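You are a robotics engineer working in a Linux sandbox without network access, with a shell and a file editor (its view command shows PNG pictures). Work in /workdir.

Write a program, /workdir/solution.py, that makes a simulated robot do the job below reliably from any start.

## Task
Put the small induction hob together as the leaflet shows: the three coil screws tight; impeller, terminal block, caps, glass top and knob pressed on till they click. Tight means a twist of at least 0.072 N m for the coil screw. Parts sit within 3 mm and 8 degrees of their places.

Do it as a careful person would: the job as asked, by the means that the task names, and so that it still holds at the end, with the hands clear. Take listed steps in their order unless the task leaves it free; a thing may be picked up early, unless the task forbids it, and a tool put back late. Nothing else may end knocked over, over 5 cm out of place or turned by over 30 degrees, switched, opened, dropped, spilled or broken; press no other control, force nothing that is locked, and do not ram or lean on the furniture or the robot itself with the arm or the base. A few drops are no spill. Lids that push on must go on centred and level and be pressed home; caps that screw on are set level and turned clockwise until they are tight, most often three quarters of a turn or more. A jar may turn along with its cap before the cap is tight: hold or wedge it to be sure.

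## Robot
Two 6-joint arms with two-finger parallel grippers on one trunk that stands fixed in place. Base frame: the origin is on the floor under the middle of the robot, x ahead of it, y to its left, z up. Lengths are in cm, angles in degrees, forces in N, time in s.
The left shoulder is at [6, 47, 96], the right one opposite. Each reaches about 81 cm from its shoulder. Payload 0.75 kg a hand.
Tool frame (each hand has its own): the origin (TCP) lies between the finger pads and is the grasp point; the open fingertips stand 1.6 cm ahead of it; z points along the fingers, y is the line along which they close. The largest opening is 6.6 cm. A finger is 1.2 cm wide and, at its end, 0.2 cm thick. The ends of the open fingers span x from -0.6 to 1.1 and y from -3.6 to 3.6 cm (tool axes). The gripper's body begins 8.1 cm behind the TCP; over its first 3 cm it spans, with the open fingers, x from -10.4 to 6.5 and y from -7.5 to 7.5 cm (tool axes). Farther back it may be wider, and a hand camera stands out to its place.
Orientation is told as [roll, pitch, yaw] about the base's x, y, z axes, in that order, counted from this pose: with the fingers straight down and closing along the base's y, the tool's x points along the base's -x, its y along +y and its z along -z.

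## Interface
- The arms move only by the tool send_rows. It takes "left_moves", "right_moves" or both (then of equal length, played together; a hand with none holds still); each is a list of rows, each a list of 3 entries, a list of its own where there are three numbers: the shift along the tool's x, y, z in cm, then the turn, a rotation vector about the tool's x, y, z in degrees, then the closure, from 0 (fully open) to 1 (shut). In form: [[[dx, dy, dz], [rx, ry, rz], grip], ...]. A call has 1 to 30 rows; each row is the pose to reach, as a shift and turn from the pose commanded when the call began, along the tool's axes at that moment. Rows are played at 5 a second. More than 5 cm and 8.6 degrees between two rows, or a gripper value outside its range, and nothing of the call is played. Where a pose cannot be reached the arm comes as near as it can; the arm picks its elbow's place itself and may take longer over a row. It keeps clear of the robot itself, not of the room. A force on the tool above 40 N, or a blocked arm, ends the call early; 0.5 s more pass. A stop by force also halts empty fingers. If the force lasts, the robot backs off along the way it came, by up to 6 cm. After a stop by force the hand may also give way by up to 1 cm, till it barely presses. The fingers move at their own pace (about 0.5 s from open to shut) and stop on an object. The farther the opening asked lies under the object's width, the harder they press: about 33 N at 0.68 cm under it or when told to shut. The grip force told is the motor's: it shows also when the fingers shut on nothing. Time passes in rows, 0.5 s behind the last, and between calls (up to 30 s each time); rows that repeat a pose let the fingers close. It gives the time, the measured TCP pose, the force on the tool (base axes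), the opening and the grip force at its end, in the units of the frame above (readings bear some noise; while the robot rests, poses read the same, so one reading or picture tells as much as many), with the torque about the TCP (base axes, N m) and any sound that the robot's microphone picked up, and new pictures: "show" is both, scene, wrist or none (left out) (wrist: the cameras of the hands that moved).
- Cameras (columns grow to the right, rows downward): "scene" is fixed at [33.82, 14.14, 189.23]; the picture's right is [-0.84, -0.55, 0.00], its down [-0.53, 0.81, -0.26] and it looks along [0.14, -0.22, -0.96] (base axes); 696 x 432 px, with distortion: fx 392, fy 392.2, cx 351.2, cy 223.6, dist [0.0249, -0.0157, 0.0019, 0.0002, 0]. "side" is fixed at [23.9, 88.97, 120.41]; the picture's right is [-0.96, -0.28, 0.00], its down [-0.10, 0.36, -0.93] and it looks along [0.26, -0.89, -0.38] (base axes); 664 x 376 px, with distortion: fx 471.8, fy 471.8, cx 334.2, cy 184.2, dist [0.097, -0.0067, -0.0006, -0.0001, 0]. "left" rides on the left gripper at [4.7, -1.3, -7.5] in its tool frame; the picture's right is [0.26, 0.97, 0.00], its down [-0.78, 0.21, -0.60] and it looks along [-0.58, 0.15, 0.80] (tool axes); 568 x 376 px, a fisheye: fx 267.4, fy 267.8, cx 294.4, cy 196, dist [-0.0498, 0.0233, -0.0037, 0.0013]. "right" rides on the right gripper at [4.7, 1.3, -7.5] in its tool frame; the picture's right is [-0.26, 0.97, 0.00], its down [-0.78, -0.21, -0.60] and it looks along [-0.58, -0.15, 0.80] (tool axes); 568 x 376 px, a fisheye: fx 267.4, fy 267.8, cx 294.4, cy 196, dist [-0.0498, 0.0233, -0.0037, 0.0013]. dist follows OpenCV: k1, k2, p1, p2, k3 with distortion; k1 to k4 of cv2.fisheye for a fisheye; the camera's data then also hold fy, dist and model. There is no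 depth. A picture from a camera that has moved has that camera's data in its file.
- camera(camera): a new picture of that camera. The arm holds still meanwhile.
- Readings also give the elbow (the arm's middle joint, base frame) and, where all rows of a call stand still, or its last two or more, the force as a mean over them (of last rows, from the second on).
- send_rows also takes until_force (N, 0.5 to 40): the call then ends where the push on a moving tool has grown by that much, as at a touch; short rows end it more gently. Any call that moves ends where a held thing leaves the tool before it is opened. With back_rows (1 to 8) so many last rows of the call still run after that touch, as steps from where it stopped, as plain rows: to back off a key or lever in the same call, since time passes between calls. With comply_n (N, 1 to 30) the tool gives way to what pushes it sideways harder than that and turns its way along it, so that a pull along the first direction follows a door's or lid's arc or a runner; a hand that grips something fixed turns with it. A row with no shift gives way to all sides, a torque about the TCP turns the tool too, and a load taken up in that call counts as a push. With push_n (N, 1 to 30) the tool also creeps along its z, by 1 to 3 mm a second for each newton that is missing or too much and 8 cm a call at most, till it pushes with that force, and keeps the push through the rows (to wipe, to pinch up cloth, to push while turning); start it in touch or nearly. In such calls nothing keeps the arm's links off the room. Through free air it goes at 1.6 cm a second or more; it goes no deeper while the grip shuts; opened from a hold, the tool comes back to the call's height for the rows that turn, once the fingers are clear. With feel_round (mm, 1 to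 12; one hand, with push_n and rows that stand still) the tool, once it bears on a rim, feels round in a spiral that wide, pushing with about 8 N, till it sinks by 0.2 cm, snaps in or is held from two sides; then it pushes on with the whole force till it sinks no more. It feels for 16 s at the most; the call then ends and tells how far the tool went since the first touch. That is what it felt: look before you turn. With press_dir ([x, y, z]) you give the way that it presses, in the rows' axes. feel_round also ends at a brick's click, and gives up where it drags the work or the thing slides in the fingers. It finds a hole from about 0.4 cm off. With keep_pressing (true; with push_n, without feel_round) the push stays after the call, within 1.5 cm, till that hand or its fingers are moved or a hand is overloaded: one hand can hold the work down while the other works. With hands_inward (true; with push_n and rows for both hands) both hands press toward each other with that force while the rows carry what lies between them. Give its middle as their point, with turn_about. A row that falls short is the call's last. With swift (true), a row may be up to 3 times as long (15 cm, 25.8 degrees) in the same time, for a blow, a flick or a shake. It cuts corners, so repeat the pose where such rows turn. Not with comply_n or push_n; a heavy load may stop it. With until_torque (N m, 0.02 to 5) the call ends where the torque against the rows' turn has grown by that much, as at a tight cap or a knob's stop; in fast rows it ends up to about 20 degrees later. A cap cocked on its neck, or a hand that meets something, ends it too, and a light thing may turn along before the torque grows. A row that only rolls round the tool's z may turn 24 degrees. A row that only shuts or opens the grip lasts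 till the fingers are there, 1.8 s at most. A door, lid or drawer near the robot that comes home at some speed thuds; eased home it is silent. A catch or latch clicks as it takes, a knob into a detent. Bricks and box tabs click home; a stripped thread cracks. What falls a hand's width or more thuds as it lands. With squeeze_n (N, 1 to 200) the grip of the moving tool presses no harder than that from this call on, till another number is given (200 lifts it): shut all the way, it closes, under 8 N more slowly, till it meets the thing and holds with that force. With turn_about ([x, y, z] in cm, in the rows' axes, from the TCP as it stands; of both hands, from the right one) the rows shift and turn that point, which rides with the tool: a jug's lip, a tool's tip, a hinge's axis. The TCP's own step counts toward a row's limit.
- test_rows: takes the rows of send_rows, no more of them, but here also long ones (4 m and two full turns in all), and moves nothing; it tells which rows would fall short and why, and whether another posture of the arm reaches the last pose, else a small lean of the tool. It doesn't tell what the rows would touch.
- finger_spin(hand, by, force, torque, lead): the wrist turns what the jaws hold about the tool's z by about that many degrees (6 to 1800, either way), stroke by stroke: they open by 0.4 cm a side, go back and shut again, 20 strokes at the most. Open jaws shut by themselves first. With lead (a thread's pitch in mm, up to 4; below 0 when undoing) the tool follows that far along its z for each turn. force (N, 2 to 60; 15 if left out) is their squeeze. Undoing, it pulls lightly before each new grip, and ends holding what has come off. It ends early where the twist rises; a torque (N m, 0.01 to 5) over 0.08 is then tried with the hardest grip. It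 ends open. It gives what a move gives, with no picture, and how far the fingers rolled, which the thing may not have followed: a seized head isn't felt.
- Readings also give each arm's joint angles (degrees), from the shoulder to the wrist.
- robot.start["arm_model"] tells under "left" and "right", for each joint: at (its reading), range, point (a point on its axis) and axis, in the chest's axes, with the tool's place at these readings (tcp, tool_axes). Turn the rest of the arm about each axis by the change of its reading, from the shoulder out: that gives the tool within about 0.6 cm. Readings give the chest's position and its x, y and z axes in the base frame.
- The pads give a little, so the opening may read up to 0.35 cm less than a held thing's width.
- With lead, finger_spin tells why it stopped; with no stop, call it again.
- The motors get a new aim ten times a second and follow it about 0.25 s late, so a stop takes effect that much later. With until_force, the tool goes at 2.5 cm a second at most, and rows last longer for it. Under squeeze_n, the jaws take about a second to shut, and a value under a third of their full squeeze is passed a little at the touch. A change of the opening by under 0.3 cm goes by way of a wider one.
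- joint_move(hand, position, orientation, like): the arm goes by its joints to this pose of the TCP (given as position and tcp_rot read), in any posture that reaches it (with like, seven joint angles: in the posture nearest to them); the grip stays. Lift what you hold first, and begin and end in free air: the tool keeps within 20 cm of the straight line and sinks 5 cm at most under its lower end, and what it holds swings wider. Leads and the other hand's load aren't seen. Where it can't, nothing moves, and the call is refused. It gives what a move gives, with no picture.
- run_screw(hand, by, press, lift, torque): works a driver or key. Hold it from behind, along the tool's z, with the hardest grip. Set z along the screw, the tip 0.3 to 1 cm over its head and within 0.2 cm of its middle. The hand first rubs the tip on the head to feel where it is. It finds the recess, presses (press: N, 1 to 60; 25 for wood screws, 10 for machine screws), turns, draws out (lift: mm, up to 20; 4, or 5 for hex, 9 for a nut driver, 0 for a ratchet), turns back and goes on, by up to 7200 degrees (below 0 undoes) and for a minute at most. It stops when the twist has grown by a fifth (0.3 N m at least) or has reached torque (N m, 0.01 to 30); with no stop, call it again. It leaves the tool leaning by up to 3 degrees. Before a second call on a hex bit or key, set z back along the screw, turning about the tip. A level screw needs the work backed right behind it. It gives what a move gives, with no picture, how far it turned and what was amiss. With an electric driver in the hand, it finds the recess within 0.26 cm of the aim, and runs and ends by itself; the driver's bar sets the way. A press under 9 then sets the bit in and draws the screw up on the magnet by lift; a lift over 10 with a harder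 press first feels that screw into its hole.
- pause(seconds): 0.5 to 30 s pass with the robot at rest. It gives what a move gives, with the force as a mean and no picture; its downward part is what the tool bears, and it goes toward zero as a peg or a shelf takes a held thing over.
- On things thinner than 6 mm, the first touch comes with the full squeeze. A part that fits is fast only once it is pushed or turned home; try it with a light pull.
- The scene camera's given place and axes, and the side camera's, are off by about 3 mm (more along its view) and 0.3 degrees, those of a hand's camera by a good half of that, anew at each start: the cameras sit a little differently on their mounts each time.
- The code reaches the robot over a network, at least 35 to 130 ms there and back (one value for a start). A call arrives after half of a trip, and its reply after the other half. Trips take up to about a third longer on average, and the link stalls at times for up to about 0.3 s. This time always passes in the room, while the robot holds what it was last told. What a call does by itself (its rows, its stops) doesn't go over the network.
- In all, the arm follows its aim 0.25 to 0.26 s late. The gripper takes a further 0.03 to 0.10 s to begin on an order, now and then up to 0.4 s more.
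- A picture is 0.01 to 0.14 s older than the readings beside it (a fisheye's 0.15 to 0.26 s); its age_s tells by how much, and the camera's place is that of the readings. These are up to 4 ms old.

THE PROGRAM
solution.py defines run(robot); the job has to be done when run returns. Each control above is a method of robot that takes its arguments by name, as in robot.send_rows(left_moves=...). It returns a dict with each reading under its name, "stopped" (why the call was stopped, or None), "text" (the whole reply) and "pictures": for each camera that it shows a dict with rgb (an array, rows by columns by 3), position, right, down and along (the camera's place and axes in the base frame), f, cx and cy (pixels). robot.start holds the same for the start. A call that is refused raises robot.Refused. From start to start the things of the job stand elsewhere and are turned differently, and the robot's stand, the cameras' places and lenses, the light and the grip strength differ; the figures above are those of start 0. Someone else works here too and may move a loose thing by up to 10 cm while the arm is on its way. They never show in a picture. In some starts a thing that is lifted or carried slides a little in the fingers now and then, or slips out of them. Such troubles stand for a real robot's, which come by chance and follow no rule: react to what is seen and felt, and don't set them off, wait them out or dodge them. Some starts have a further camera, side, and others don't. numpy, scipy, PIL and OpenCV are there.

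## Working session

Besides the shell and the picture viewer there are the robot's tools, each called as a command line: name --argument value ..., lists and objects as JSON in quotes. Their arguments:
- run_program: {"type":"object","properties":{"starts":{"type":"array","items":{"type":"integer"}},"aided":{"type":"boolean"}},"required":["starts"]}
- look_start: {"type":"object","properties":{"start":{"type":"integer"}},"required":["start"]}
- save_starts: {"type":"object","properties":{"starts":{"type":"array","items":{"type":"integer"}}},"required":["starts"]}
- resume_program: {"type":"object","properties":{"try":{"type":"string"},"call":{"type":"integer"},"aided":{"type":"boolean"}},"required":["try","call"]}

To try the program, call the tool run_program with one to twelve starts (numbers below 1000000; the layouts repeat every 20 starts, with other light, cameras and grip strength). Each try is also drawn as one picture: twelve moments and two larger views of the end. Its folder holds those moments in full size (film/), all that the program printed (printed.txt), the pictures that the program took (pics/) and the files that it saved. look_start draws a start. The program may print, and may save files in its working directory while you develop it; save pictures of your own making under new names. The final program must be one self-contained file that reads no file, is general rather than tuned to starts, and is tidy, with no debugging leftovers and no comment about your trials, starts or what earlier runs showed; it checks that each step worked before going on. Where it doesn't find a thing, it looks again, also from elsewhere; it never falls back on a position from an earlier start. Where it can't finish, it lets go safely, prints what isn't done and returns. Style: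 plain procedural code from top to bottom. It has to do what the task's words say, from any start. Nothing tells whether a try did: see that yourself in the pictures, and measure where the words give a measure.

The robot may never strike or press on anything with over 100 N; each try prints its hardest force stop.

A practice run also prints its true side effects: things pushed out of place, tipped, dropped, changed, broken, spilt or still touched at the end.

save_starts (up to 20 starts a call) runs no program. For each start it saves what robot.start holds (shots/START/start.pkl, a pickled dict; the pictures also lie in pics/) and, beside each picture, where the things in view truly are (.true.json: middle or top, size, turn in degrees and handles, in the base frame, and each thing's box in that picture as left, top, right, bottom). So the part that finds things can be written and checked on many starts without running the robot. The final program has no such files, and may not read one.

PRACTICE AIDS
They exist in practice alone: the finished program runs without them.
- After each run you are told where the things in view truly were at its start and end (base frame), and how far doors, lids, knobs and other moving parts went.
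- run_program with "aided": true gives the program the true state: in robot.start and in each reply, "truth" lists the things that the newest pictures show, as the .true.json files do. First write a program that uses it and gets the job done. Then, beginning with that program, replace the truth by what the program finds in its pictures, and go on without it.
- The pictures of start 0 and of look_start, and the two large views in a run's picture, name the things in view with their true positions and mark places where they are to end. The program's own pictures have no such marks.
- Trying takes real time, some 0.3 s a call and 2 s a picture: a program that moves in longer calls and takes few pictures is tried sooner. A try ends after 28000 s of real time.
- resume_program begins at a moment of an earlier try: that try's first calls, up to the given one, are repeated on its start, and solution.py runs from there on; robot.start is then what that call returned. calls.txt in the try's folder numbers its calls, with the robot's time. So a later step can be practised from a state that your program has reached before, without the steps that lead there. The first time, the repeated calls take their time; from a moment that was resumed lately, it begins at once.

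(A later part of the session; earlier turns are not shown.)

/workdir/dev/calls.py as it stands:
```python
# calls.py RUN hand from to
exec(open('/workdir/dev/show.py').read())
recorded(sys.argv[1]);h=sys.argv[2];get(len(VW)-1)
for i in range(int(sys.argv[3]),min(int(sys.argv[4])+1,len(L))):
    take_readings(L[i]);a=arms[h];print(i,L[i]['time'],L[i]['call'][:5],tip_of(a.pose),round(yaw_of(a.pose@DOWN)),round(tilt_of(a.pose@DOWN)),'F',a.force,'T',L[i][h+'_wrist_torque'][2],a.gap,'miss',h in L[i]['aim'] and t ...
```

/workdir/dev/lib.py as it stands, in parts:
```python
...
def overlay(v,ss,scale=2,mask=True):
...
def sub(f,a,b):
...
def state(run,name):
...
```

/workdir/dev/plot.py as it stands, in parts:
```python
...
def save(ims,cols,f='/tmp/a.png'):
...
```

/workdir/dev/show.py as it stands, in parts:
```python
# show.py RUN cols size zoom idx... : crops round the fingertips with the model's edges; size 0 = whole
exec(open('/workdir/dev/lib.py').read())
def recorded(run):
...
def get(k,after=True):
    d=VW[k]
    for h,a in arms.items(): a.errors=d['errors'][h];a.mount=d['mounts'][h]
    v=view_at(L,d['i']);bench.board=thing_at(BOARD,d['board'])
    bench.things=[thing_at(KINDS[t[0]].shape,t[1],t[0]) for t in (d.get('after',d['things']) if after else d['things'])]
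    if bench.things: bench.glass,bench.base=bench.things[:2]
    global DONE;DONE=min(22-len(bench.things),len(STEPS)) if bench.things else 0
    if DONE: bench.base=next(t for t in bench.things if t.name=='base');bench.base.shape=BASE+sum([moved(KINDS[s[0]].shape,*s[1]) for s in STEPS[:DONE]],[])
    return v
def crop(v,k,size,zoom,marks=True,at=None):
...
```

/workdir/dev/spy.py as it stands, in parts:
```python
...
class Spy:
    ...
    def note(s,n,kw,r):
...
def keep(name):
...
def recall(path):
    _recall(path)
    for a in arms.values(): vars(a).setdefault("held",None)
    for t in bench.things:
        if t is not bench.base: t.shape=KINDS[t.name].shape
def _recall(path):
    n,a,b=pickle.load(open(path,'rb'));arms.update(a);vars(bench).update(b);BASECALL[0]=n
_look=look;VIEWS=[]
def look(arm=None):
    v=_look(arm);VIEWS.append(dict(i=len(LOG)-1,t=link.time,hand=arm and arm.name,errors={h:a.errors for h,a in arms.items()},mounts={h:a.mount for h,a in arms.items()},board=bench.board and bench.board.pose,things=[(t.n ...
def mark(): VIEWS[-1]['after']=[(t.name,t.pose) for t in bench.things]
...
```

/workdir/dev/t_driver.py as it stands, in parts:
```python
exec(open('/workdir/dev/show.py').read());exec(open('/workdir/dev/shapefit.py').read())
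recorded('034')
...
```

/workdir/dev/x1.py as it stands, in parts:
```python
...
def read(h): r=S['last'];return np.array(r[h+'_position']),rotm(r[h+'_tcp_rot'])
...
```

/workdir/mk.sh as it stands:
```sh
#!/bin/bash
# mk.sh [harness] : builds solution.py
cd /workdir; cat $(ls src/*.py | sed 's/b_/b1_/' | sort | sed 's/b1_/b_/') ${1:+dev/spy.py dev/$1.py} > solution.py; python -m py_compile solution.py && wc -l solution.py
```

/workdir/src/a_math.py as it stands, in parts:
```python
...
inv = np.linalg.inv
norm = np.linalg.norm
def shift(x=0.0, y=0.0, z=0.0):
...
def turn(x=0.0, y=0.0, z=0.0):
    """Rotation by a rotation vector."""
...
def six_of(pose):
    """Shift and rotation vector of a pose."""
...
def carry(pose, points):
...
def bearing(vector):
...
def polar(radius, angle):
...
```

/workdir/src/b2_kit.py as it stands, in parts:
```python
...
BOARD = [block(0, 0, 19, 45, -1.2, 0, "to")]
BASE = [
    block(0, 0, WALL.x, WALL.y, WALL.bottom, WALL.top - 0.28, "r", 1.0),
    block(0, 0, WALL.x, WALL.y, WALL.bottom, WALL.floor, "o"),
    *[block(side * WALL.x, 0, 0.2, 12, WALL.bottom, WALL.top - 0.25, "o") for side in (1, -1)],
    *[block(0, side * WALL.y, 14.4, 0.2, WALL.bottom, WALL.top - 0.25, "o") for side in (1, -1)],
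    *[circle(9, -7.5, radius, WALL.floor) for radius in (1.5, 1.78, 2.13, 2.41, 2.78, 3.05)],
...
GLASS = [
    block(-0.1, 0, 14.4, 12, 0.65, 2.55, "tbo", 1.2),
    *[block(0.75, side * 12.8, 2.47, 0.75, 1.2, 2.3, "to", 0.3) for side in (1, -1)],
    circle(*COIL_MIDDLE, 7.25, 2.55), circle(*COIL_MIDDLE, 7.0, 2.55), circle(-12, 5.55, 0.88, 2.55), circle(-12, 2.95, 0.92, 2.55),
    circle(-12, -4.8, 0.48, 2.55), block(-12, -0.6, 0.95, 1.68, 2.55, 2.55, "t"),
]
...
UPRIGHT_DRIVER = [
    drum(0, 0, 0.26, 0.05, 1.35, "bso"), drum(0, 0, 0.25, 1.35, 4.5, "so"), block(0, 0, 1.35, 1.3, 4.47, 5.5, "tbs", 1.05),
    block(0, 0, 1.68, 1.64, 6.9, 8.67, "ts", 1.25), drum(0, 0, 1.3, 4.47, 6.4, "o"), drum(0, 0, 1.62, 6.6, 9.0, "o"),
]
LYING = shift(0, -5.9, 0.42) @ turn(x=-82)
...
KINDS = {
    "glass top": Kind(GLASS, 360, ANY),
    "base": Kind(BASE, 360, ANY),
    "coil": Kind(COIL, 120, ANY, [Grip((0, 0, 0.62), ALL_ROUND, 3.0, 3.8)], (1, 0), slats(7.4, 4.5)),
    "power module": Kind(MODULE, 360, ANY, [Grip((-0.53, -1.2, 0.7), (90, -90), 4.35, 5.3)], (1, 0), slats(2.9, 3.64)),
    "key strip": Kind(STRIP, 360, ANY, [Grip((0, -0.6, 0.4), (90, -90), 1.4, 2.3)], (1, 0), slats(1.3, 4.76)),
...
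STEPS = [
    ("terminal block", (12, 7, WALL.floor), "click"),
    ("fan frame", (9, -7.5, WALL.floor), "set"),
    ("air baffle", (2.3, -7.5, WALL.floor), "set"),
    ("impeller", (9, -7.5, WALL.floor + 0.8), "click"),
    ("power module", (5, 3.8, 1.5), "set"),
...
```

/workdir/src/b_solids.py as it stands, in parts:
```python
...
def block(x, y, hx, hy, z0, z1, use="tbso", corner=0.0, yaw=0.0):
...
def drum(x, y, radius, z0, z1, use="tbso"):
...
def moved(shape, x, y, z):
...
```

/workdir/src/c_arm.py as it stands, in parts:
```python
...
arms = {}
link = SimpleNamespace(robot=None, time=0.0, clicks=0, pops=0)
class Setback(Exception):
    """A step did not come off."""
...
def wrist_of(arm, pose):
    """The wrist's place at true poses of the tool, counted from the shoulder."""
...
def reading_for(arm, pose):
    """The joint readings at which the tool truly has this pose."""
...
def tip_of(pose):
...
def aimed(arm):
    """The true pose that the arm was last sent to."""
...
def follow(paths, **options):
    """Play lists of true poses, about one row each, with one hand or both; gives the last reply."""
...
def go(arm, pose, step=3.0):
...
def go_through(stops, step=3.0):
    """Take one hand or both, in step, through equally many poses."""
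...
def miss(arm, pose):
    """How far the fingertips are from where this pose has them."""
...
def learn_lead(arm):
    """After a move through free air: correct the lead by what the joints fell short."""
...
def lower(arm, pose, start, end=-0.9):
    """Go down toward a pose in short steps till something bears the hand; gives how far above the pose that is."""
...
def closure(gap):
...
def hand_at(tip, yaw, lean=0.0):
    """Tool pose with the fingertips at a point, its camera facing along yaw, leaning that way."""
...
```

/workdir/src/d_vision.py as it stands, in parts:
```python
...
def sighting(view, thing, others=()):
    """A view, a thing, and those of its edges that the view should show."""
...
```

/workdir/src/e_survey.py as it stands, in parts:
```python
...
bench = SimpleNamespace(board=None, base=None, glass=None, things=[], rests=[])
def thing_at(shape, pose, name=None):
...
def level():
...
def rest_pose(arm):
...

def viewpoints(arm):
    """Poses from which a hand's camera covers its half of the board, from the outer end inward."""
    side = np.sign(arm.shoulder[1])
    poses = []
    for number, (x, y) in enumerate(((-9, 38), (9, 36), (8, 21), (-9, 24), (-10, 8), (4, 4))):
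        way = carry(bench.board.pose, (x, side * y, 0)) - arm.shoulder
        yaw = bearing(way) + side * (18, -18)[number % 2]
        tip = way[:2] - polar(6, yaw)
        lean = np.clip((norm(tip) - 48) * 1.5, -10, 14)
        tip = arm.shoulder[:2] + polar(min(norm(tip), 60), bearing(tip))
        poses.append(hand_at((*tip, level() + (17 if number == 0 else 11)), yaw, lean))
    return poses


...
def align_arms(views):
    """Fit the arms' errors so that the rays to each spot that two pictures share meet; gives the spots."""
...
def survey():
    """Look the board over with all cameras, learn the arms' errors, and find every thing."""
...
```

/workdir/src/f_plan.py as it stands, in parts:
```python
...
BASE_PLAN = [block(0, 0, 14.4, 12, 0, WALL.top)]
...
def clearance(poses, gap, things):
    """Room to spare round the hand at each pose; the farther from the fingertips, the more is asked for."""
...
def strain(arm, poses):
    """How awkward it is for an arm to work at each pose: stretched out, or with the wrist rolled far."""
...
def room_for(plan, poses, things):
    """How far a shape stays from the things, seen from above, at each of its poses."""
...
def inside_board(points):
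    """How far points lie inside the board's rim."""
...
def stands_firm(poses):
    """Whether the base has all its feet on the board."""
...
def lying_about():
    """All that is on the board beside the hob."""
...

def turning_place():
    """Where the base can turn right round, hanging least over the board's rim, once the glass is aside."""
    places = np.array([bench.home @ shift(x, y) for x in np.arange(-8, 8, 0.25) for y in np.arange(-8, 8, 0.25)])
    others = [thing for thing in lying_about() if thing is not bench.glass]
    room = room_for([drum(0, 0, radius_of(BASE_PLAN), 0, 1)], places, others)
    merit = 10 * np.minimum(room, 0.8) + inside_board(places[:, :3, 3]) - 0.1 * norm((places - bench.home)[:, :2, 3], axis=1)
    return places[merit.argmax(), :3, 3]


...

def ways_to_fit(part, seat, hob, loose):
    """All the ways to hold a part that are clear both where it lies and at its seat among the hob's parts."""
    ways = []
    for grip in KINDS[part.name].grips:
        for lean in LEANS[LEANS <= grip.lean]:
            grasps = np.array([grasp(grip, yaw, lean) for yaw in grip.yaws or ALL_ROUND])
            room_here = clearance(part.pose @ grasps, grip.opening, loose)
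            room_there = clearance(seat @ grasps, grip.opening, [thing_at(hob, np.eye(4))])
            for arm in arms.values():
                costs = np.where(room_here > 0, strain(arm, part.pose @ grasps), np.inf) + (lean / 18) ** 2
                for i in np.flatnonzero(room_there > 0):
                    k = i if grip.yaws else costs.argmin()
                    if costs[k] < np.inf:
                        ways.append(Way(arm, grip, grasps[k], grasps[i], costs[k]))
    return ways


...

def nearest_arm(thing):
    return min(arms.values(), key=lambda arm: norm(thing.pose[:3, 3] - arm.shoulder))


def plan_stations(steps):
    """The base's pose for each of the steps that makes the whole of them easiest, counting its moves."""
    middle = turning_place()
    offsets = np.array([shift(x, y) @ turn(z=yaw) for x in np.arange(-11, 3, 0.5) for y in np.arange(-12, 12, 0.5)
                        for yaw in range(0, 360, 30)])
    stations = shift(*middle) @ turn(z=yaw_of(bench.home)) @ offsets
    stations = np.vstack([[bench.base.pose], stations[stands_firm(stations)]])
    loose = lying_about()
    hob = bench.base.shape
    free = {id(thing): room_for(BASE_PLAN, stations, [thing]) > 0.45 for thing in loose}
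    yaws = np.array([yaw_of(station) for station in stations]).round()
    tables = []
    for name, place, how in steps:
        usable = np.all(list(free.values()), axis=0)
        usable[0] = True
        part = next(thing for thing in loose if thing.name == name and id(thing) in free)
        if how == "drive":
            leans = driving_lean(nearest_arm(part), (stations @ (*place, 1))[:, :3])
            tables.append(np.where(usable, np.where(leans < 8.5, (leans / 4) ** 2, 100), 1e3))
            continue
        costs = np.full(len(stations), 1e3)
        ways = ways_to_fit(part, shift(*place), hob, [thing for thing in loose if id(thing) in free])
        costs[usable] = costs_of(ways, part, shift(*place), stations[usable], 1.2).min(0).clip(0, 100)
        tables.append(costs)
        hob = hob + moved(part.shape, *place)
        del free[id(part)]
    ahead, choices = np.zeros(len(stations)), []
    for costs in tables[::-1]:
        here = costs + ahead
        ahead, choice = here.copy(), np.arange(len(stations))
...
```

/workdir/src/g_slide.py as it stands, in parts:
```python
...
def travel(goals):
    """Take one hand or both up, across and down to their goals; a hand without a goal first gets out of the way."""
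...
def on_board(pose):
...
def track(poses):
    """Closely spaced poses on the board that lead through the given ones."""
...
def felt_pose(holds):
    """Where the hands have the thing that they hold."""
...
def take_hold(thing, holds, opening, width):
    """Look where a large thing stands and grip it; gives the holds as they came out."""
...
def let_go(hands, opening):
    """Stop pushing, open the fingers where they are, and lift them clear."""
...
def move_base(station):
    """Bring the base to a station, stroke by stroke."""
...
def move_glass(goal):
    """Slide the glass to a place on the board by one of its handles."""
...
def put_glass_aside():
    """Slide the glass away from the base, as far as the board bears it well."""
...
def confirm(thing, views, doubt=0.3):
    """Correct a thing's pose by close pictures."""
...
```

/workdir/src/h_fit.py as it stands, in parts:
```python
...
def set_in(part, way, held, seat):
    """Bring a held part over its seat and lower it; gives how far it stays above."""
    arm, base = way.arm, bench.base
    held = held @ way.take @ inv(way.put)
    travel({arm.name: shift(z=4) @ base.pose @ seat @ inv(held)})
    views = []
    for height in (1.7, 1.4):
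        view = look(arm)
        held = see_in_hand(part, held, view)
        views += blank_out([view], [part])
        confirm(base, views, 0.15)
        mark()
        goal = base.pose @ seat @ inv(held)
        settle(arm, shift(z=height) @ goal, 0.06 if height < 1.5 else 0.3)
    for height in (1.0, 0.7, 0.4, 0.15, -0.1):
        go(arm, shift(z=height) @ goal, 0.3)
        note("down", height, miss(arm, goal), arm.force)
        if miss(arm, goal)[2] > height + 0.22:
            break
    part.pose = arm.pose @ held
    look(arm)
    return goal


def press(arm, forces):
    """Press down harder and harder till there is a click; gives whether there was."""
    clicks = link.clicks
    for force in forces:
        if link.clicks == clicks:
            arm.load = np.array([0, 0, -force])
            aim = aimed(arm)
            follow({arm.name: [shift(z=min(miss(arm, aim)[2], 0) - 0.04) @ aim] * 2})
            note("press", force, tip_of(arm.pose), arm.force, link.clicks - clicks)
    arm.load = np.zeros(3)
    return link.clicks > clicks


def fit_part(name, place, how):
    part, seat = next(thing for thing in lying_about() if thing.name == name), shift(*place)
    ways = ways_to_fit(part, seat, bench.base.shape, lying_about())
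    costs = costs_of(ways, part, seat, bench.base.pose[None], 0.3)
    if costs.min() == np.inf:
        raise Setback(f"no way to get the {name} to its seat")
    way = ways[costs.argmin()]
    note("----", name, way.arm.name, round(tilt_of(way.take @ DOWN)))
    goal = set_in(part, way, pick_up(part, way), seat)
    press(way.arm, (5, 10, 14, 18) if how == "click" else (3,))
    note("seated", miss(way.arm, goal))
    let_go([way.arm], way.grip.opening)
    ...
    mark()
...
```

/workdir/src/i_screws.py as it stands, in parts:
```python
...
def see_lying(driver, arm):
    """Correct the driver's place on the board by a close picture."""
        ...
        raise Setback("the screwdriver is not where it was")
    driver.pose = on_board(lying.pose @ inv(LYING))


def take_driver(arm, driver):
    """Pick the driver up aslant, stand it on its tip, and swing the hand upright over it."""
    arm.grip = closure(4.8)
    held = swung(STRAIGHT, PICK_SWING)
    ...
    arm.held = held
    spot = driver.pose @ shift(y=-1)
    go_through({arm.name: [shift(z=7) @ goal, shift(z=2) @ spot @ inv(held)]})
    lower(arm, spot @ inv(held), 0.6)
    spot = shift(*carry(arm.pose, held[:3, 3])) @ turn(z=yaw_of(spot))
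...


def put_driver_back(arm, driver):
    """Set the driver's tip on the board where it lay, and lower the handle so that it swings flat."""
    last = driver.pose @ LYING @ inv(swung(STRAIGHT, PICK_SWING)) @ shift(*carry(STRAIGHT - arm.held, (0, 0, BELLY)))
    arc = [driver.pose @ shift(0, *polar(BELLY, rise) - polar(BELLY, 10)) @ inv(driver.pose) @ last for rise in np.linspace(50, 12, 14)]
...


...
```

```bash
cd /workdir && cat > /tmp/e.py <<'E'
exec(open('/workdir/dev/lib.py').read())
sub('f_plan.py','''def nearest_arm(thing):''','''def next_of(name, things):
    """Of the things of a kind, the one that is most in the base's way."""
    return min((thing for thing in things if thing.name == name), key=lambda thing: norm((thing.pose - bench.home)[:3, 3]))


def nearest_arm(thing):''')
sub('f_plan.py','''        part = next(thing for thing in loose if thing.name == name and id(thing) in free)
''','''        loose = [thing for thing in loose if id(thing) in free]
        part = next_of(name, loose)
''')
sub('f_plan.py','hob, [thing for thing in loose if id(thing) in free])','hob, loose)')
sub('h_fit.py','next(thing for thing in lying_about() if thing.name == name)','next_of(name, bench.things)')
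# survey
sub('e_survey.py','''def viewpoints(arm):
    """Poses from which a hand's camera covers its half of the board, from the outer end inward."""
    side = np.sign(arm.shoulder[1])
    poses = []
    for number, (x, y) in enumerate(((-9, 38), (9, 36), (8, 21), (-9, 24), (-10, 8), (4, 4))):
        way = carry(bench.board.pose, (x, side * y, 0)) - arm.shoulder
        yaw = bearing(way) + side * (18, -18)[number % 2]
        tip = way[:2] - polar(6, yaw)
        lean = np.clip((norm(tip) - 48) * 1.5, -10, 14)
        tip = arm.shoulder[:2] + polar(min(norm(tip), 60), bearing(tip))
        poses.append(hand_at((*tip, level() + (17 if number == 0 else 11)), yaw, lean))
    return poses
''','''def viewpoint(arm, place, swing, height=11):
    """A pose from which a hand's camera sees a place, facing by a swing beside the way from the shoulder."""
    way = place[:2] - arm.shoulder[:2]
    tip = way - polar(6, bearing(way) + swing)
    lean = np.clip((norm(tip) - 48) * 1.5, -10, 14)
    tip = arm.shoulder[:2] + polar(min(norm(tip), 60), bearing(tip))
    return hand_at((*tip, level() + height), bearing(way) + swing, lean)


def board_viewpoints(arm):
    """Poses from which a hand's camera covers its half of the board, from the outer end inward."""
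    side = np.sign(arm.shoulder[1])
    return [viewpoint(arm, carry(bench.board.pose, (x, side * y, 0)), side * (18, -18)[number % 2], 11 if number else 17)
            for number, (x, y) in enumerate(((-9, 38), (9, 36), (8, 21), (-9, 24), (-10, 8), (4, 4)))]


def working_viewpoints(arm):
    """Poses over the near side of the board in which the wrist is rolled and leaned as it is at work."""
    side = np.sign(arm.shoulder[1])
    poses = []
    for y, swing, lean in (9, 0, 30), (11, 60, 25), (12, 135, 0), (14, -60, 25), (22, -135, 0), (36, -90, 0):
        place = carry(bench.board.pose, (-9, side * y, 10.5))
        poses.append(hand_at(place, bearing(place - arm.shoulder) - side * swing, lean))
    return poses


def look_from(arm, poses):
    """Pictures from each of these poses above the things."""
    arm.grip = 0.0
    travel({arm.name: poses[0]})
    views = [look(arm)]
    for pose in poses[1:]:
        go(arm, pose)
        views.append(look(arm))
    return views
''')
sub('e_survey.py','''    views = []
    for arm in arms.values():
        for pose in viewpoints(arm):
            go(arm, pose)
            views.append(look(arm))
        go(arm, rest_pose(arm))
    align_arms(views)''','''    views = [view for arm in arms.values() for view in look_from(arm, board_viewpoints(arm) + working_viewpoints(arm))]
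    align_arms(views)''')
# driver
sub('i_screws.py','''    driver.pose = on_board(lying.pose @ inv(LYING))


def take_driver(arm, driver):
    """Pick the driver up aslant, stand it on its tip, and swing the hand upright over it."""
''','''    driver.pose = shift(z=driver.pose[2, 3] - level()) @ on_board(lying.pose @ inv(LYING))


def beside_board(pose):
    """The place on the table beyond the board's nearer end."""
    local = inv(bench.board.pose) @ pose
    local[1:3, 3] = np.sign(local[1, 3]) * (BOARD[0].hy + 7.5), BOARD[0].z0
    return bench.board.pose @ local


def take_driver(arm, driver):
    """Pick the lying driver up by its handle, aslant."""
''')
sub('i_screws.py','''    spot = driver.pose @ shift(y=-1)
    go_through({arm.name: [shift(z=7) @ goal, shift(z=2) @ spot @ inv(held)]})
''','''    go(arm, shift(z=7) @ goal)


def straighten_driver(arm, driver):
    """Stand the held driver on its tip and swing the hand upright over it."""
    held, spot = arm.held, driver.pose @ shift(y=-1)
    go(arm, shift(z=2) @ spot @ inv(held))
''')
sub('i_screws.py','''def put_driver_back(arm, driver):
    """Set the driver's tip on the board where it lay, and lower the handle so that it swings flat."""
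''','''def move_driver(arm, driver, place):
    """Carry the lying driver to another place."""
    take_driver(arm, driver)
    goal = place @ LYING @ inv(arm.held)
    go_through({arm.name: [shift(z=z) @ goal for z in (5, 1.5)]})
    lower(arm, goal, 0.6)
    driver.pose = place
    let_go([arm], 4.8)
    see_lying(driver, arm)


def lay_driver_down(arm, driver, place):
    """Set the upright driver's tip down at a place, and lower the handle so that it swings flat."""
    driver.pose = place
''')
E
python /tmp/e.py
cat > src/j_glass.py <<'E'
# ----------------------------------------------------------------------------
# The glass top, which takes both hands
# ----------------------------------------------------------------------------

GLASS_SEAT = shift(z=4.2)
KNOB_HOLE = (-12, -4.8, 2.55)

# Both hands lean in from outside, for only so do they reach the far handle.
CARRYING = {hand: hand_at((0.75, side * 12.7, 1.15), -side * 90, 40) for hand, side in (("left", 1), ("right", -1))}


def carrying_strain(poses):
    return sum(strain(arms[hand], poses @ hold) for hand, hold in CARRYING.items())


def plan_closing():
    """Where the base and the glass have to stand for both hands to carry the one onto the other."""
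    others = [thing for thing in lying_about() if thing is not bench.glass]
    stations = on_board(bench.home) @ pose_grid(np.arange(-8, 3, 0.5), np.arange(-10, 3, 0.5), range(-10, 11, 2))
    stations = stations[stands_firm(stations) & (room_for(BASE_PLAN, stations, others) > 0.6)]
    station = stations[(carrying_strain(stations @ GLASS_SEAT) + 0.1 * stations[:, 1, 3]).argmin()]
    base = thing_at([block(0, 0, 15.4, 13, 0, 5.3), drum(*KNOB_HOLE[:2], 1.5, 0, 8)], station)
    places = station @ pose_grid(range(-16, 0), range(26, 36), range(-50, 1, 5))
    places = places[(inside_board(places[:, :3, 3]) > 7) & (room_for(GLASS[:3], places, [base, *others]) > 0.6)]
    places = places[carrying_strain(places) < np.inf]
    for hold in CARRYING.values():
        places = places[clearance(places @ hold, 6.3, [base, *others]) > 0.1]
    if not len(places):
        raise Setback("there is no room to take the glass up")
    return station, places[carrying_strain(places).argmin()]


def bear(holds, pose, step):
    go_through({hand: [pose @ hold] for hand, hold in holds.items()}, step)
    return carry(felt_pose(holds) - pose, KNOB_HOLE)


def steady(holds, pose):
    """Bring the carried glass to a pose and correct till the readings agree at the hole for the knob."""
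    for attempt in range(12):
        error = bear(holds, pose, 0.5)
        note("steady", error, *[miss(arm, aimed(arm)) for arm in arms.values()], *[arm.force for arm in arms.values()])
        if norm(error * (1, 1, 0.4)) < 0.05 * (1 + attempt / 8):
            break
        for arm in arms.values():
            learn_lead(arm)


def fit_glass():
    base, glass, hands = bench.base, bench.glass, list(arms.values())
    for arm in hands:
        arm.grip = closure(6.3)
    travel({hand: shift(z=4) @ base.pose @ GLASS_SEAT @ hold for hand, hold in CARRYING.items()})
    confirm(base, [look(arm) for arm in hands])
    mark()
    keep("before")
    holds = take_hold(glass, CARRYING, 6.3, 4.95)
    start, seat = on_board(glass.pose), on_board(base.pose) @ GLASS_SEAT
    [look(arm) for arm in hands]
    look()
    for arm in hands:
        arm.load = np.array([0, 0, 3.0])
    bear(holds, shift(z=10) @ start, 1)
    follow({hand: shift(z=10) @ track([start, seat]) @ hold for hand, hold in holds.items()})
    for height in (4, 2.3):
        steady(holds, shift(z=height) @ seat)
        glass.pose = felt_pose(holds)
        [look(arm) for arm in hands]
        look()
    keep("hover")
    for height in np.arange(2, -0.4, -0.3):
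        error = bear(holds, shift(z=height) @ seat, 0.3)
        note("down", round(height, 1), error, *[miss(arm, aimed(arm)) for arm in arms.values()], *[arm.force for arm in arms.values()])
        if error[2] > 0.3:
            break
    glass.pose = felt_pose(holds)
    [look(arm) for arm in hands]
    look()
    if height < 0.4:
        press(hands, (5, 10, 14, 18, 22))
    let_go(hands, 6.3)
    [look(arm) for arm in hands]


E
cat > /tmp/e.py <<'E'
exec(open('/workdir/dev/lib.py').read())
sub('f_plan.py','''def turning_place():''','''def pose_grid(xs, ys, yaws):
    return np.array([shift(x, y) @ turn(z=yaw) for x, y, yaw in itertools.product(xs, ys, yaws)])


def turning_place():''')
sub('f_plan.py','np.array([bench.home @ shift(x, y) for x in np.arange(-8, 8, 0.25) for y in np.arange(-8, 8, 0.25)])','bench.home @ pose_grid(np.arange(-8, 8, 0.25), np.arange(-8, 8, 0.25), [0])')
sub('f_plan.py','''    offsets = np.array([shift(x, y) @ turn(z=yaw) for x in np.arange(-11, 3, 0.5) for y in np.arange(-12, 12, 0.5)
                        for yaw in range(0, 360, 30)])
''','''    offsets = pose_grid(np.arange(-11, 3, 0.5), np.arange(-12, 12, 0.5), range(0, 360, 30))
''')
sub('h_fit.py','''def press(arm, forces):
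    """Press down harder and harder till there is a click; gives whether there was."""
    clicks = link.clicks
    for force in forces:
        if link.clicks == clicks:
            arm.load = np.array([0, 0, -force])
            aim = aimed(arm)
            follow({arm.name: [shift(z=min(miss(arm, aim)[2], 0) - 0.04) @ aim] * 2})
            note("press", force, tip_of(arm.pose), arm.force, link.clicks - clicks)
    arm.load = np.zeros(3)
''','''def press(hands, forces):
    """Press down harder and harder till there is a click; gives whether there was."""
    clicks = link.clicks
    for force in forces:
        if link.clicks == clicks:
            for arm in hands:
                arm.load = np.array([0, 0, -force])
            follow({arm.name: [shift(z=min(miss(arm, aimed(arm))[2], 0) - 0.04) @ aimed(arm)] * 2 for arm in hands})
            note("press", force, *[tip_of(arm.pose) for arm in hands], *[arm.force for arm in hands], link.clicks - clicks)
    for arm in hands:
        arm.load = np.zeros(3)
''')
sub('h_fit.py','press(way.arm,','press([way.arm],')
sub('/workdir/dev/spy.py',"solids=bench.base and len(bench.base.shape)","solids=bench.base and list(bench.base.shape)")
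sub('/workdir/dev/show.py','''    if bench.things: bench.glass,bench.base=bench.things[:2]
    global DONE;DONE=min(22-len(bench.things),len(STEPS)) if bench.things else 0
    if DONE: bench.base=next(t for t in bench.things if t.name=='base');bench.base.shape=BASE+sum([moved(KINDS[s[0]].shape,*s[1]) for s in STEPS[:DONE]],[])
''','''    for t in bench.things:
        if t.name=='glass top': bench.glass=t
        if t.name=='base':
            bench.base=t
            if isinstance(d.get('solids'),list): t.shape=d['solids']
''')
E
python /tmp/e.py
cat > dev/x5.py <<'E'
RESUME=None
def main():
    survey();keep('survey');note(*[f'{t.name[:7]} {t.sureness:.2f} {t.pose[:2,3].round(1)}' for t in bench.things],*[a.errors for a in arms.values()])
    put_glass_aside()
    S=STEPS[5:8]
    for s,st in zip(S,plan_stations(S)): move_base(st);fit_part(*s)
    d=next_of('screwdriver',bench.things);move_driver(arms['left'],d,beside_board(d.pose));keep('parked')
    st,pl=plan_closing();note(six_of(st),six_of(pl));move_base(st);move_glass(pl);fit_glass()
E
./mk.sh x5; cat > /tmp/p.py <<'E'
exec(open('/workdir/dev/lib.py').read())
state('020','glass');bench.things=[t for t in bench.things if t.name in('base','glass top','screwdriver','knob')]
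d=bench.things[2];d.pose=beside_board(d.pose);print(d.pose[:3,3]);t=time.time()
st,pl=plan_closing();print(six_of(st),six_of(pl),time.time()-t)
for P in st@GLASS_SEAT,pl: print([norm(wrist_of(arms[h],P@H)) for h,H in CARRYING.items()])
print([norm(wrist_of(arms[h],shift(z=10)@track([pl,st])@H),axis=1).max() for h,H in CARRYING.items()])
path=track([bench.glass.pose,pl]);print(room_for(GLASS[:3],path,[d,thing_at(BASE_PLAN,st)]))
for a in arms.values(): print(np.array([np.r_[norm(wrist_of(a,p)),reading_for(a,p)] for p in working_viewpoints(a)]))
E
python /tmp/p.py
```

```text
1839 solution.py
[39.4  51.04 73.87]
[56.07 -4.41 75.07  0.    0.    2.17] [ 44.86  27.18  75.07   0.     0.   -37.83] 0.35889482498168945
[np.float64(55.43341481712363), np.float64(54.635134500235175)]
[np.float64(55.34319047187704), np.float64(58.025227955271035)]
[np.float64(55.85277613677845), np.float64(58.34351943641909)]
[4.69 4.35 3.99 3.63 3.3  2.97 2.67 2.38 2.11 1.86 1.63 1.43 1.25 1.09 0.96 0.86 0.79 0.75 0.73 0.75 0.8  0.91]
[[  46.34  -45.14   28.6    91.45    1.5    27.21    1.04]
 [  51.69  -34.91   37.27   74.13  -25.37   58.89   81.42]
 [  55.05  -43.     42.54   60.62    1.18   74.1   136.16]
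 [  49.81  -50.29   33.66   80.65   28.55   56.67  -80.6 ]
 [  49.    -33.76   29.88   83.29    1.18   64.08 -133.44]
 [  43.24  -17.44   19.79  100.17    1.18   57.3   -88.22]]
[[  44.95   41.48   26.51   95.2     0.91   28.77    2.54]
 [  50.45   30.98   35.07   78.21   27.75   60.75  -78.54]
 [  53.77   39.28   39.74   65.85    0.63   74.89 -132.  ]
 [  48.57   46.65   31.6    84.41  -27.25   58.29   85.97]
 [  48.21   29.44   28.64   85.53    0.63   66.32  137.63]
 [  43.35   12.48   20.2    99.6     0.63   60.68   92.61]]
```

```bash
cd /workdir && sed -i 's/+ 0.1 \* stations\[:, 1, 3\]/+ 0.6 * stations[:, 1, 3]/' src/j_glass.py && python /tmp/p.py | head -6 && ./mk.sh x5
```

```text
[39.4  51.04 73.87]
[56.57 -6.41 75.07  0.    0.    2.17] [ 43.37  25.11  75.07   0.     0.   -32.83] 0.47359251976013184
[np.float64(56.80852194251077), np.float64(54.561408456390666)]
[np.float64(52.014604753061114), np.float64(55.169193068731246)]
[np.float64(57.217805700590404), np.float64(55.50386513407503)]
[4.69 4.3  3.89 3.5  3.12 2.76 2.41 2.07 1.76 1.46 1.19 0.93 0.7  0.51 0.4  0.4  0.49 0.67 0.92 1.22 1.55 1.91 2.29 2.68 2.64]
1839 solution.py
```

run_program --starts '[1,3,6,10]' --aided true

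```text
start 1: the program ran to its end; ended at 312 s after 176 calls; force stops 0; side effects: none; picture: runs/039_start1/film.png
truly, at the start (base frame, cm): cooling fan frame middle [69.8, -41.5, 76.0], turned -90.0 degrees; green power module middle [49.8, -23.5, 77.1], turned -90.0 degrees; key and display strip middle [39.8, -1.5, 78.1], turned -90.0 degrees; touch key spring middle [52.8, -34.5, 76.0], turned -90.0 degrees; touch key spring middle [52.8, -39.0, 76.0], turned -90.0 degrees; air baffle middle [46.8, -41.5, 76.3], turned -90.0 degrees; induction coil middle [65.4, -25.5, 76.8], turned -90.0 degrees; sensor holder middle [52.8, -43.5, 75.9], turned -90.0 degrees; heat sensor middle [40.8, -32.5, 76.0], turned -90.0 degrees; fan impeller middle [60.3, -41.5, 75.9], turned -90.0 degrees; red retaining cap middle [39.8, 15.0, 75.8], turned -90.0 degrees; red retaining cap middle [39.8, 19.4, 75.8], turned -90.0 degrees; red retaining cap middle [39.8, 23.8, 75.8], turned -90.0 degrees; red retaining cap middle [39.8, 28.2, 75.8], turned -90.0 degrees; mains terminal block middle [46.8, -34.0, 76.0], turned -90.0 degrees; coil screw middle [40.8, -17.5, 75.8], turned -90.0 degrees
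truly, at the end (base frame, cm): cooling fan frame middle [69.8, -41.5, 76.0], turned -90.0 degrees; green power module middle [49.8, -23.5, 77.1], turned -90.0 degrees; key and display strip middle [46.7, 9.6, 81.1], turned -90.0 degrees; touch key spring middle [52.8, -34.5, 76.0], turned -90.0 degrees; touch key spring middle [52.8, -39.0, 76.0], turned -90.0 degrees; air baffle middle [46.8, -41.5, 76.3], turned -90.0 degrees; induction coil middle [65.4, -25.5, 76.8], turned -90.0 degrees; sensor holder middle [52.8, -43.5, 75.9], turned -90.0 degrees; heat sensor middle [40.8, -32.5, 76.0], turned -90.0 degrees; fan impeller middle [60.3, -41.5, 75.9], turned -90.0 degrees; red retaining cap middle [46.6, 17.3, 80.0], turned -75.0 degrees; red retaining cap middle [46.7, 1.9, 80.0], turned -120.0 degrees; red retaining cap middle [39.8, 23.8, 75.8], turned -90.0 degrees; red retaining cap middle [39.8, 28.2, 75.8], turned -90.0 degrees; mains terminal block middle [46.8, -34.0, 76.0], turned -90.0 degrees; coil screw middle [40.8, -17.5, 75.8], turned -90.0 degrees
state survey call 56 t 101.3
  [142] heard: snap
  [169] heard: snap
SETBACK the screwdriver is not where it was ^^^^^^^^^^^^^^^^^^^^^^^^^^^^^^^^
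  File "solution.py", line 1661, in move_driver
    take_driver(arm, driver)
    ~~~~~~~~~~~^^^^^^^^^^^^^
  File "solution.py", line 1634, in take_driver
    see_lying(driver, arm)
    ~~~~~~~~~^^^^^^^^^^^^^
  File "solution.py", line 1619, in see_lying
    raise Setback("the screwdriver is not where it was")
<run_path>.Setback: the screwdriver is not where it was

start 3: the program ran to its end; ended at 324 s after 181 calls; force stops 0; side effects: none; picture: runs/039_start3/film.png
truly, at the start (base frame, cm): cooling fan frame middle [69.8, -41.5, 76.0], turned -90.0 degrees; green power module middle [49.8, -23.5, 77.1], turned -90.0 degrees; key and display strip middle [39.8, -1.5, 78.1], turned -90.0 degrees; touch key spring middle [52.8, -34.5, 76.0], turned -90.0 degrees; touch key spring middle [52.8, -39.0, 76.0], turned -90.0 degrees; air baffle middle [46.8, -41.5, 76.3], turned -90.0 degrees; induction coil middle [65.4, -25.5, 76.8], turned -90.0 degrees; sensor holder middle [52.8, -43.5, 75.9], turned -90.0 degrees; heat sensor middle [40.8, -32.5, 76.0], turned -90.0 degrees; fan impeller middle [60.3, -41.5, 75.9], turned -90.0 degrees; red retaining cap middle [39.8, 15.0, 75.8], turned -90.0 degrees; red retaining cap middle [39.8, 19.4, 75.8], turned -90.0 degrees; red retaining cap middle [39.8, 23.8, 75.8], turned -90.0 degrees; red retaining cap middle [39.8, 28.2, 75.8], turned -90.0 degrees; mains terminal block middle [46.8, -34.0, 76.0], turned -90.0 degrees; coil screw middle [40.8, -17.5, 75.8], turned -90.0 degrees
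truly, at the end (base frame, cm): cooling fan frame middle [69.8, -41.5, 76.0], turned -90.0 degrees; green power module middle [49.8, -23.5, 77.1], turned -90.0 degrees; key and display strip middle [47.0, 10.2, 81.1], turned -89.0 degrees; touch key spring middle [52.8, -34.5, 76.0], turned -90.0 degrees; touch key spring middle [52.8, -39.0, 76.0], turned -90.0 degrees; air baffle middle [46.8, -41.5, 76.3], turned -90.0 degrees; induction coil middle [65.4, -25.5, 76.8], turned -90.0 degrees; sensor holder middle [52.8, -43.5, 75.9], turned -90.0 degrees; heat sensor middle [40.8, -32.5, 76.0], turned -90.0 degrees; fan impeller middle [60.3, -41.5, 75.9], turned -90.0 degrees; red retaining cap middle [46.9, 17.9, 80.0], turned -75.0 degrees; red retaining cap middle [47.1, 2.5, 80.0], turned -120.0 degrees; red retaining cap middle [39.8, 23.8, 75.8], turned -90.0 degrees; red retaining cap middle [39.8, 28.2, 75.8], turned -90.0 degrees; mains terminal block middle [46.8, -34.0, 76.0], turned -90.0 degrees; coil screw middle [40.8, -17.5, 75.8], turned -90.0 degrees
state survey call 56 t 103.9
  [148] heard: snap
  [174] heard: snap
SETBACK the screwdriver is not where it was ^^^^^^^^^^^^^^^^^^^^^^^^^^^^^^^^
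  File "solution.py", line 1661, in move_driver
    take_driver(arm, driver)
    ~~~~~~~~~~~^^^^^^^^^^^^^
  File "solution.py", line 1634, in take_driver
    see_lying(driver, arm)
    ~~~~~~~~~^^^^^^^^^^^^^
  File "solution.py", line 1619, in see_lying
    raise Setback("the screwdriver is not where it was")
<run_path>.Setback: the screwdriver is not where it was

start 6: the program ran to its end; ended at 198 s after 92 calls; force stops 0; side effects: none; picture: runs/039_start6/film.png
truly, at the start (base frame, cm): cooling fan frame middle [69.8, -41.5, 76.0], turned -90.0 degrees; green power module middle [49.8, -23.5, 77.1], turned -90.0 degrees; key and display strip middle [39.8, -1.5, 78.1], turned -90.0 degrees; touch key spring middle [52.8, -34.5, 76.0], turned -90.0 degrees; touch key spring middle [52.8, -39.0, 76.0], turned -90.0 degrees; air baffle middle [46.8, -41.5, 76.3], turned -90.0 degrees; induction coil middle [65.4, -25.5, 76.8], turned -90.0 degrees; sensor holder middle [52.8, -43.5, 75.9], turned -90.0 degrees; heat sensor middle [40.8, -32.5, 76.0], turned -90.0 degrees; fan impeller middle [60.3, -41.5, 75.9], turned -90.0 degrees; red retaining cap middle [39.8, 15.0, 75.8], turned -90.0 degrees; red retaining cap middle [39.8, 19.4, 75.8], turned -90.0 degrees; red retaining cap middle [39.8, 23.8, 75.8], turned -90.0 degrees; red retaining cap middle [39.8, 28.2, 75.8], turned -90.0 degrees; mains terminal block middle [46.8, -34.0, 76.0], turned -90.0 degrees; coil screw middle [40.8, -21.5, 75.8], turned -90.0 degrees
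truly, at the end (base frame, cm): cooling fan frame middle [69.8, -41.5, 76.0], turned -90.0 degrees; green power module middle [49.8, -23.5, 77.1], turned -90.0 degrees; key and display strip middle [39.7, -1.7, 78.1], turned -89.0 degrees; touch key spring middle [52.8, -34.5, 76.0], turned -90.0 degrees; touch key spring middle [52.8, -39.0, 76.0], turned -90.0 degrees; air baffle middle [46.8, -41.5, 76.3], turned -90.0 degrees; induction coil middle [65.4, -25.5, 76.8], turned -90.0 degrees; sensor holder middle [52.8, -43.5, 75.9], turned -90.0 degrees; heat sensor middle [40.8, -32.5, 76.0], turned -90.0 degrees; fan impeller middle [60.3, -41.5, 75.9], turned -90.0 degrees; red retaining cap middle [39.8, 15.0, 75.8], turned -90.0 degrees; red retaining cap middle [39.8, 19.4, 75.8], turned -90.0 degrees; red retaining cap middle [39.8, 23.8, 75.8], turned -90.0 degrees; red retaining cap middle [39.8, 28.2, 75.8], turned -90.0 degrees; mains terminal block middle [46.8, -34.0, 76.0], turned -90.0 degrees; glass hob top middle [59.0, 36.2, 76.5], turned -91.0 degrees
state survey call 56 t 104.3
  [92] stopped in row 7 (right hand): the held thing left the tool; the commanded pose is now the measured one
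SETBACK stopped in row 7 (right hand): the held thing left the tool; the commanded pose is now the measured one ^^^^^^^^^^^
  File "solution.py", line 521, in go_through
    follow({hand: path[1:] for hand, path in paths.items()})
    ~~~~~~^^^^^^^^^^^^^^^^^^^^^^^^^^^^^^^^^^^^^^^^^^^^^^^^^^
  File "solution.py", line 479, in follow
    raise Setback(reply["stopped"] or "out of reach")
<run_path>.Setback: stopped in row 7 (right hand): the held thing left the tool; the commanded pose is now the measured one

start 10: the program ran to its end; ended at 322 s after 177 calls; force stops 0; side effects: none; picture: runs/039_start10/film.png
truly, at the start (base frame, cm): cooling fan frame middle [69.8, -41.5, 76.0], turned -90.0 degrees; green power module middle [49.8, -23.5, 77.1], turned -90.0 degrees; key and display strip middle [39.8, -1.5, 78.1], turned -90.0 degrees; touch key spring middle [52.8, -34.5, 76.0], turned -90.0 degrees; touch key spring middle [52.8, -39.0, 76.0], turned -90.0 degrees; air baffle middle [46.8, -41.5, 76.3], turned -90.0 degrees; induction coil middle [65.4, -25.5, 76.8], turned -90.0 degrees; sensor holder middle [52.8, -43.5, 75.9], turned -90.0 degrees; heat sensor middle [40.8, -32.5, 76.0], turned -90.0 degrees; fan impeller middle [60.3, -41.5, 75.9], turned -90.0 degrees; red retaining cap middle [39.8, 15.0, 75.8], turned -90.0 degrees; red retaining cap middle [39.8, 19.4, 75.8], turned -90.0 degrees; red retaining cap middle [39.8, 23.8, 75.8], turned -90.0 degrees; red retaining cap middle [39.8, 28.2, 75.8], turned -90.0 degrees; mains terminal block middle [46.8, -34.0, 76.0], turned -90.0 degrees; coil screw middle [40.8, -17.5, 75.8], turned -90.0 degrees
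truly, at the end (base frame, cm): cooling fan frame middle [69.8, -41.5, 76.0], turned -90.0 degrees; green power module middle [49.8, -23.5, 77.1], turned -90.0 degrees; key and display strip middle [46.4, 9.6, 81.1], turned -89.0 degrees; touch key spring middle [52.8, -34.5, 76.0], turned -90.0 degrees; touch key spring middle [52.8, -39.0, 76.0], turned -90.0 degrees; air baffle middle [46.8, -41.5, 76.3], turned -90.0 degrees; induction coil middle [65.4, -25.5, 76.8], turned -90.0 degrees; sensor holder middle [52.8, -43.5, 75.9], turned -90.0 degrees; heat sensor middle [40.8, -32.5, 76.0], turned -90.0 degrees; fan impeller middle [60.3, -41.5, 75.9], turned -90.0 degrees; red retaining cap middle [46.3, 17.3, 80.0], turned -89.0 degrees; red retaining cap middle [46.6, 1.9, 80.0], turned -119.0 degrees; red retaining cap middle [39.8, 23.8, 75.8], turned -90.0 degrees; red retaining cap middle [39.8, 28.2, 75.8], turned -90.0 degrees; mains terminal block middle [46.8, -34.0, 76.0], turned -90.0 degrees; coil screw middle [40.8, -17.5, 75.8], turned -90.0 degrees
state survey call 56 t 103.2
  [131] heard: snap
  [171] heard: snap
SETBACK the screwdriver is not where it was ^^^^^^^^^^^^^^^^^^^^^^^^^^^^^^^^
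  File "solution.py", line 1661, in move_driver
    take_driver(arm, driver)
    ~~~~~~~~~~~^^^^^^^^^^^^^
  File "solution.py", line 1634, in take_driver
    see_lying(driver, arm)
    ~~~~~~~~~^^^^^^^^^^^^^
  File "solution.py", line 1619, in see_lying
    raise Setback("the screwdriver is not where it was")
<run_path>.Setback: the screwdriver is not where it was
```

```bash
cd /workdir; for s in 1 3 6 10; do head -1 runs/039_start$s/notes.txt | sed 's/  */ /g'; grep -v "slide\|down\|press" runs/039_start$s/notes.txt | tail -n +2 | tail -4; done; python dev/calls.py 039_start6 right 86 92; tail -5 runs/039_start6/calls.txt | cut -c1-300; python - <<'E'
exec(open('/workdir/dev/show.py').read())
ims=[]
for s in '1','3','10':
    recorded('039_start'+s+'/');k=len(VW)-1;v=get(k);d=next(t for t in bench.things if t.name=='screwdriver');ims.append(overlay(v,[sighting(v,thing_at(UPRIGHT_DRIVER,d.pose@LYING))],1))
save(ims,2)
E
```

```text
101 v24 glass t 0.74 [59.1 27.8] base 0.62 [59. -1.2] coil 0.67 [ 64.3 -25.2] power m 0.70 [ 49.8 -23.2] key str 0.75 [39.8 -1.1] fan fra 0.73 [ 69.7 -41.3] screwdr 0.59 [39.9 38.5] screwdr 0.44 [ 73.4 -16.5] screwdr 0.37 [36.5 3.8] knob 0.78 [ 40.8 -38.7] impelle 0.87 [ 60.3 -41.2] termina 0.61 [ 46.8 -33.8] air baf 0.90 [ 46.8 -41.2] sensor 0.83 [ 52.8 -43.3] heat se 0.83 [ 40.8 -32.3] cap 0.84 [39.8 28.5] cap 0.83 [39.8 24.1] cap 0.83 [39.8 15.3] cap 0.81 [39.8 19.7] spring 0.64 [ 52.8 -34.2] spring 0.61 [ 52.8 -38.8] screw 0.72 [ 40.8 -21.3] screw 0.69 [ 40.8 -25.2] screw 0.61 [ 40.8 -17.2] [-1.36 0.13 -0.4 4.57 -1.31 -0.34 -0.68 -0.11 -0.05 -0.19 -0.06 -0.02 -0.3 0.11 -0.04] [-0.63 -0.01 0.04 2.03 1.71 1.98 0.66 0.13 0.05 0.12 0.13 0.2 -0.34 -0.17 0.21]
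299 v42 seated [0.02 0.08 0.09]
303 v43 confirm base 0.78 [ 0.03 -0.05  0.06  0.02  0.05 -0.13]
303 v43 refit cap 0.89 [ 0.    0.02 -0.02 -0.32 -0.04  0.  ]
312 v44 lying 0.0 [ 0.  0.  0.  0. -0.  0.]
104 v24 glass t 0.74 [59.2 27.9] base 0.61 [59.3 -1.1] coil 0.69 [ 64.8 -25.1] power m 0.72 [ 50.3 -23.1] key str 0.75 [40.1 -1.2] fan fra 0.76 [ 70.3 -41. ] screwdr 0.58 [40. 38.5] screwdr 0.36 [ 46.5 -32.1] screwdr 0.35 [ 74.7 -13.5] knob 0.83 [ 41.3 -38.7] impelle 0.89 [ 60.8 -41.1] air baf 0.90 [ 47.3 -41.2] sensor 0.86 [ 53.3 -43.2] heat se 0.84 [ 41.3 -32.3] cap 0.84 [39.9 24.1] cap 0.83 [39.9 28.5] cap 0.82 [40. 19.7] cap 0.78 [40. 15.3] spring 0.67 [ 53.3 -34.2] spring 0.65 [ 53.3 -38.7] screw 0.64 [ 41.2 -25.2] screw 0.60 [ 41.3 -21.3] screw 0.51 [ 41.3 -17.3] [-0.67 -0.05 0.19 3.14 -0.08 -0.88 0.07 -0.14 -0.1 -0.13 -0.03 0.25 -0.02 0.06 0.09] [ 0.98 0.29 -0.05 -1.87 -1.84 -2. -0.03 0.12 0.09 0.12 -0.22 -0.05 0.02 -0.06 0.37]
311 v42 seated [ 0.07 -0.09 -0.04]
315 v43 confirm base 0.76 [ 0.08 -0.08  0.28 -0.15 -0.01  0.08]
315 v43 refit cap 0.88 [-0.01  0.    0.11 -0.32 -0.38 -0.  ]
324 v44 lying 0.0 [-0. -0.  0.  0. -0.  0.]
104 v24 glass t 0.75 [59.3 28.1] base 0.64 [59.4 -0.9] coil 0.70 [ 64.9 -24.9] power m 0.73 [ 50.4 -23. ] key str 0.77 [40.2 -1. ] fan fra 0.79 [ 70.4 -40.8] screwdr 0.59 [40.1 38.6] screwdr 0.36 [36.9 2.3] screwdr 0.38 [36.8 7.3] knob 0.84 [ 41.5 -38.5] impelle 0.88 [ 61. -40.9] termina 0.51 [ 47.4 -33.5] air baf 0.92 [ 47.5 -41. ] sensor 0.85 [ 53.5 -43. ] heat se 0.86 [ 41.4 -32. ] cap 0.81 [40. 24.3] cap 0.81 [40. 28.6] cap 0.79 [40.1 19.9] cap 0.77 [40.1 15.5] spring 0.66 [ 53.5 -38.5] spring 0.66 [ 53.4 -34. ] screw 0.73 [ 41.3 -17. ] screw 0.70 [ 41.4 -25. ] screw 0.70 [ 41.3 -21. ] [ 0.02 -0. 0.12 1.58 0.02 -0.02 0.05 -0.01 -0.03 -0.1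 0.08 -0.03 -0.09 -0.11 -0.05] [ 0.17 0.12 -0.07 1.12 -2.19 5.75 -0.04 0.02 0.02 -0. 0.19 -0.11 -0.1 -0.03 0.26]
170 v26 ---- key strip right 20
184 v27 refit key strip 0.74 [-0.03 -0.   -0.    0.   -0.    0.09]
193 v27 at grasp [0.09 0.12 0.01] [-2.  -2.8  2. ]
194 v27 closed [0.08 0.16 0.01] 1.4
103 v24 glass t 0.76 [58.7 28.1] base 0.63 [58.9 -0.9] coil 0.67 [ 64.5 -24.8] power m 0.73 [ 49.9 -23. ] key str 0.77 [39.7 -1.1] fan fra 0.77 [ 70.1 -40.8] screwdr 0.61 [39.5 38.6] screwdr 0.34 [36.6 5.2] screwdr 0.37 [36.4 -0.9] knob 0.81 [ 41.1 -38.5] impelle 0.87 [ 60.6 -40.9] termina 0.46 [ 47. -33.5] air baf 0.90 [ 47.1 -41. ] sensor 0.85 [ 53.1 -43. ] heat se 0.85 [ 41. -32.1] cap 0.85 [39.4 24.2] cap 0.84 [39.4 28.6] cap 0.84 [39.5 19.8] cap 0.80 [39.5 15.4] spring 0.64 [ 53.1 -38.5] spring 0.64 [ 53.1 -34. ] screw 0.75 [ 40.8 -17. ] screw 0.73 [ 40.9 -21.1] screw 0.71 [ 40.9 -25. ] [ 0.19 0.02 0.31 1.32 1.44 -1.86 0.04 -0.04 0.03 0.04 0.09 -0.32 -0.06 0.12 -0.01] [-0.15 0. -0.15 2.04 -0.76 0.82 -0.01 0.03 -0.03 -0.24 -0.02 0.28 -0.1 -0.22 0.22]
313 v41 seated [ 0.02 -0.05 -0.03]
318 v42 confirm base 0.78 [ 0.08 -0.04 -0.02  0.03  0.16  0.13]
318 v42 refit cap 0.88 [-0.03  0.    0.   -0.15 -0.65 -0.  ]
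322 v43 lying 0.32416096481454554 [-0.08 -0.2  -0.05 -0.13 -0.13  0.79]
86 189.1 send_ [40.06 -1.41 77.91] 90 20 F [-1.1 -1.8  2.3] T 0.02 2.3 miss [-0.13 -0.1  -0.2 ]
87 189.9 send_ [40.16 -1.37 77.93] 90 20 F [-3.9 -3.5 -0.1] T -0.09 2.3 miss [-0.03 -0.06 -0.18]
88 191.6 send_ [40.02 -1.42 76.92] 91 20 F [-0.5 -0.3  2.8] T 0.05 2.3 miss [-0.16 -0.11 -0.09]
89 193.0 send_ [40.28 -1.19 76.72] 91 20 F [-2.  -2.8  2. ] T 0.07 2.3 miss [0.09 0.12 0.01]
90 194.2 send_ [40.26 -1.15 76.72] 90 20 F [-4.14 -4.87  2.04] T -0.01 1.4 miss [0.08 0.16 0.01]
91 196.2 send_ [40.35 -1.19 79.76] 91 20 F [ 0.5  0.5 -4.3] T -0.03 1.4 miss [0.16 0.12 0.05]
92 198.2 send_ [40.53 -1.14 86.03] 91 20 F [ 5.6  7.3 -0.7] T 0.07 0.0 miss [-6.85 -0.01  2.41]
88 191.6 s send_rows
89 193.0 s send_rows
90 194.2 s send_rows
91 196.2 s send_rows
92 198.2 s send_rowsTraceback (most recent call last):
  File "<stdin>", line 4, in <module>
  File "<string>", line 5, in recorded
FileNotFoundError: [Errno 2] No such file or directory: '/workdir/runs/039_start1/film/log.pkl'
```

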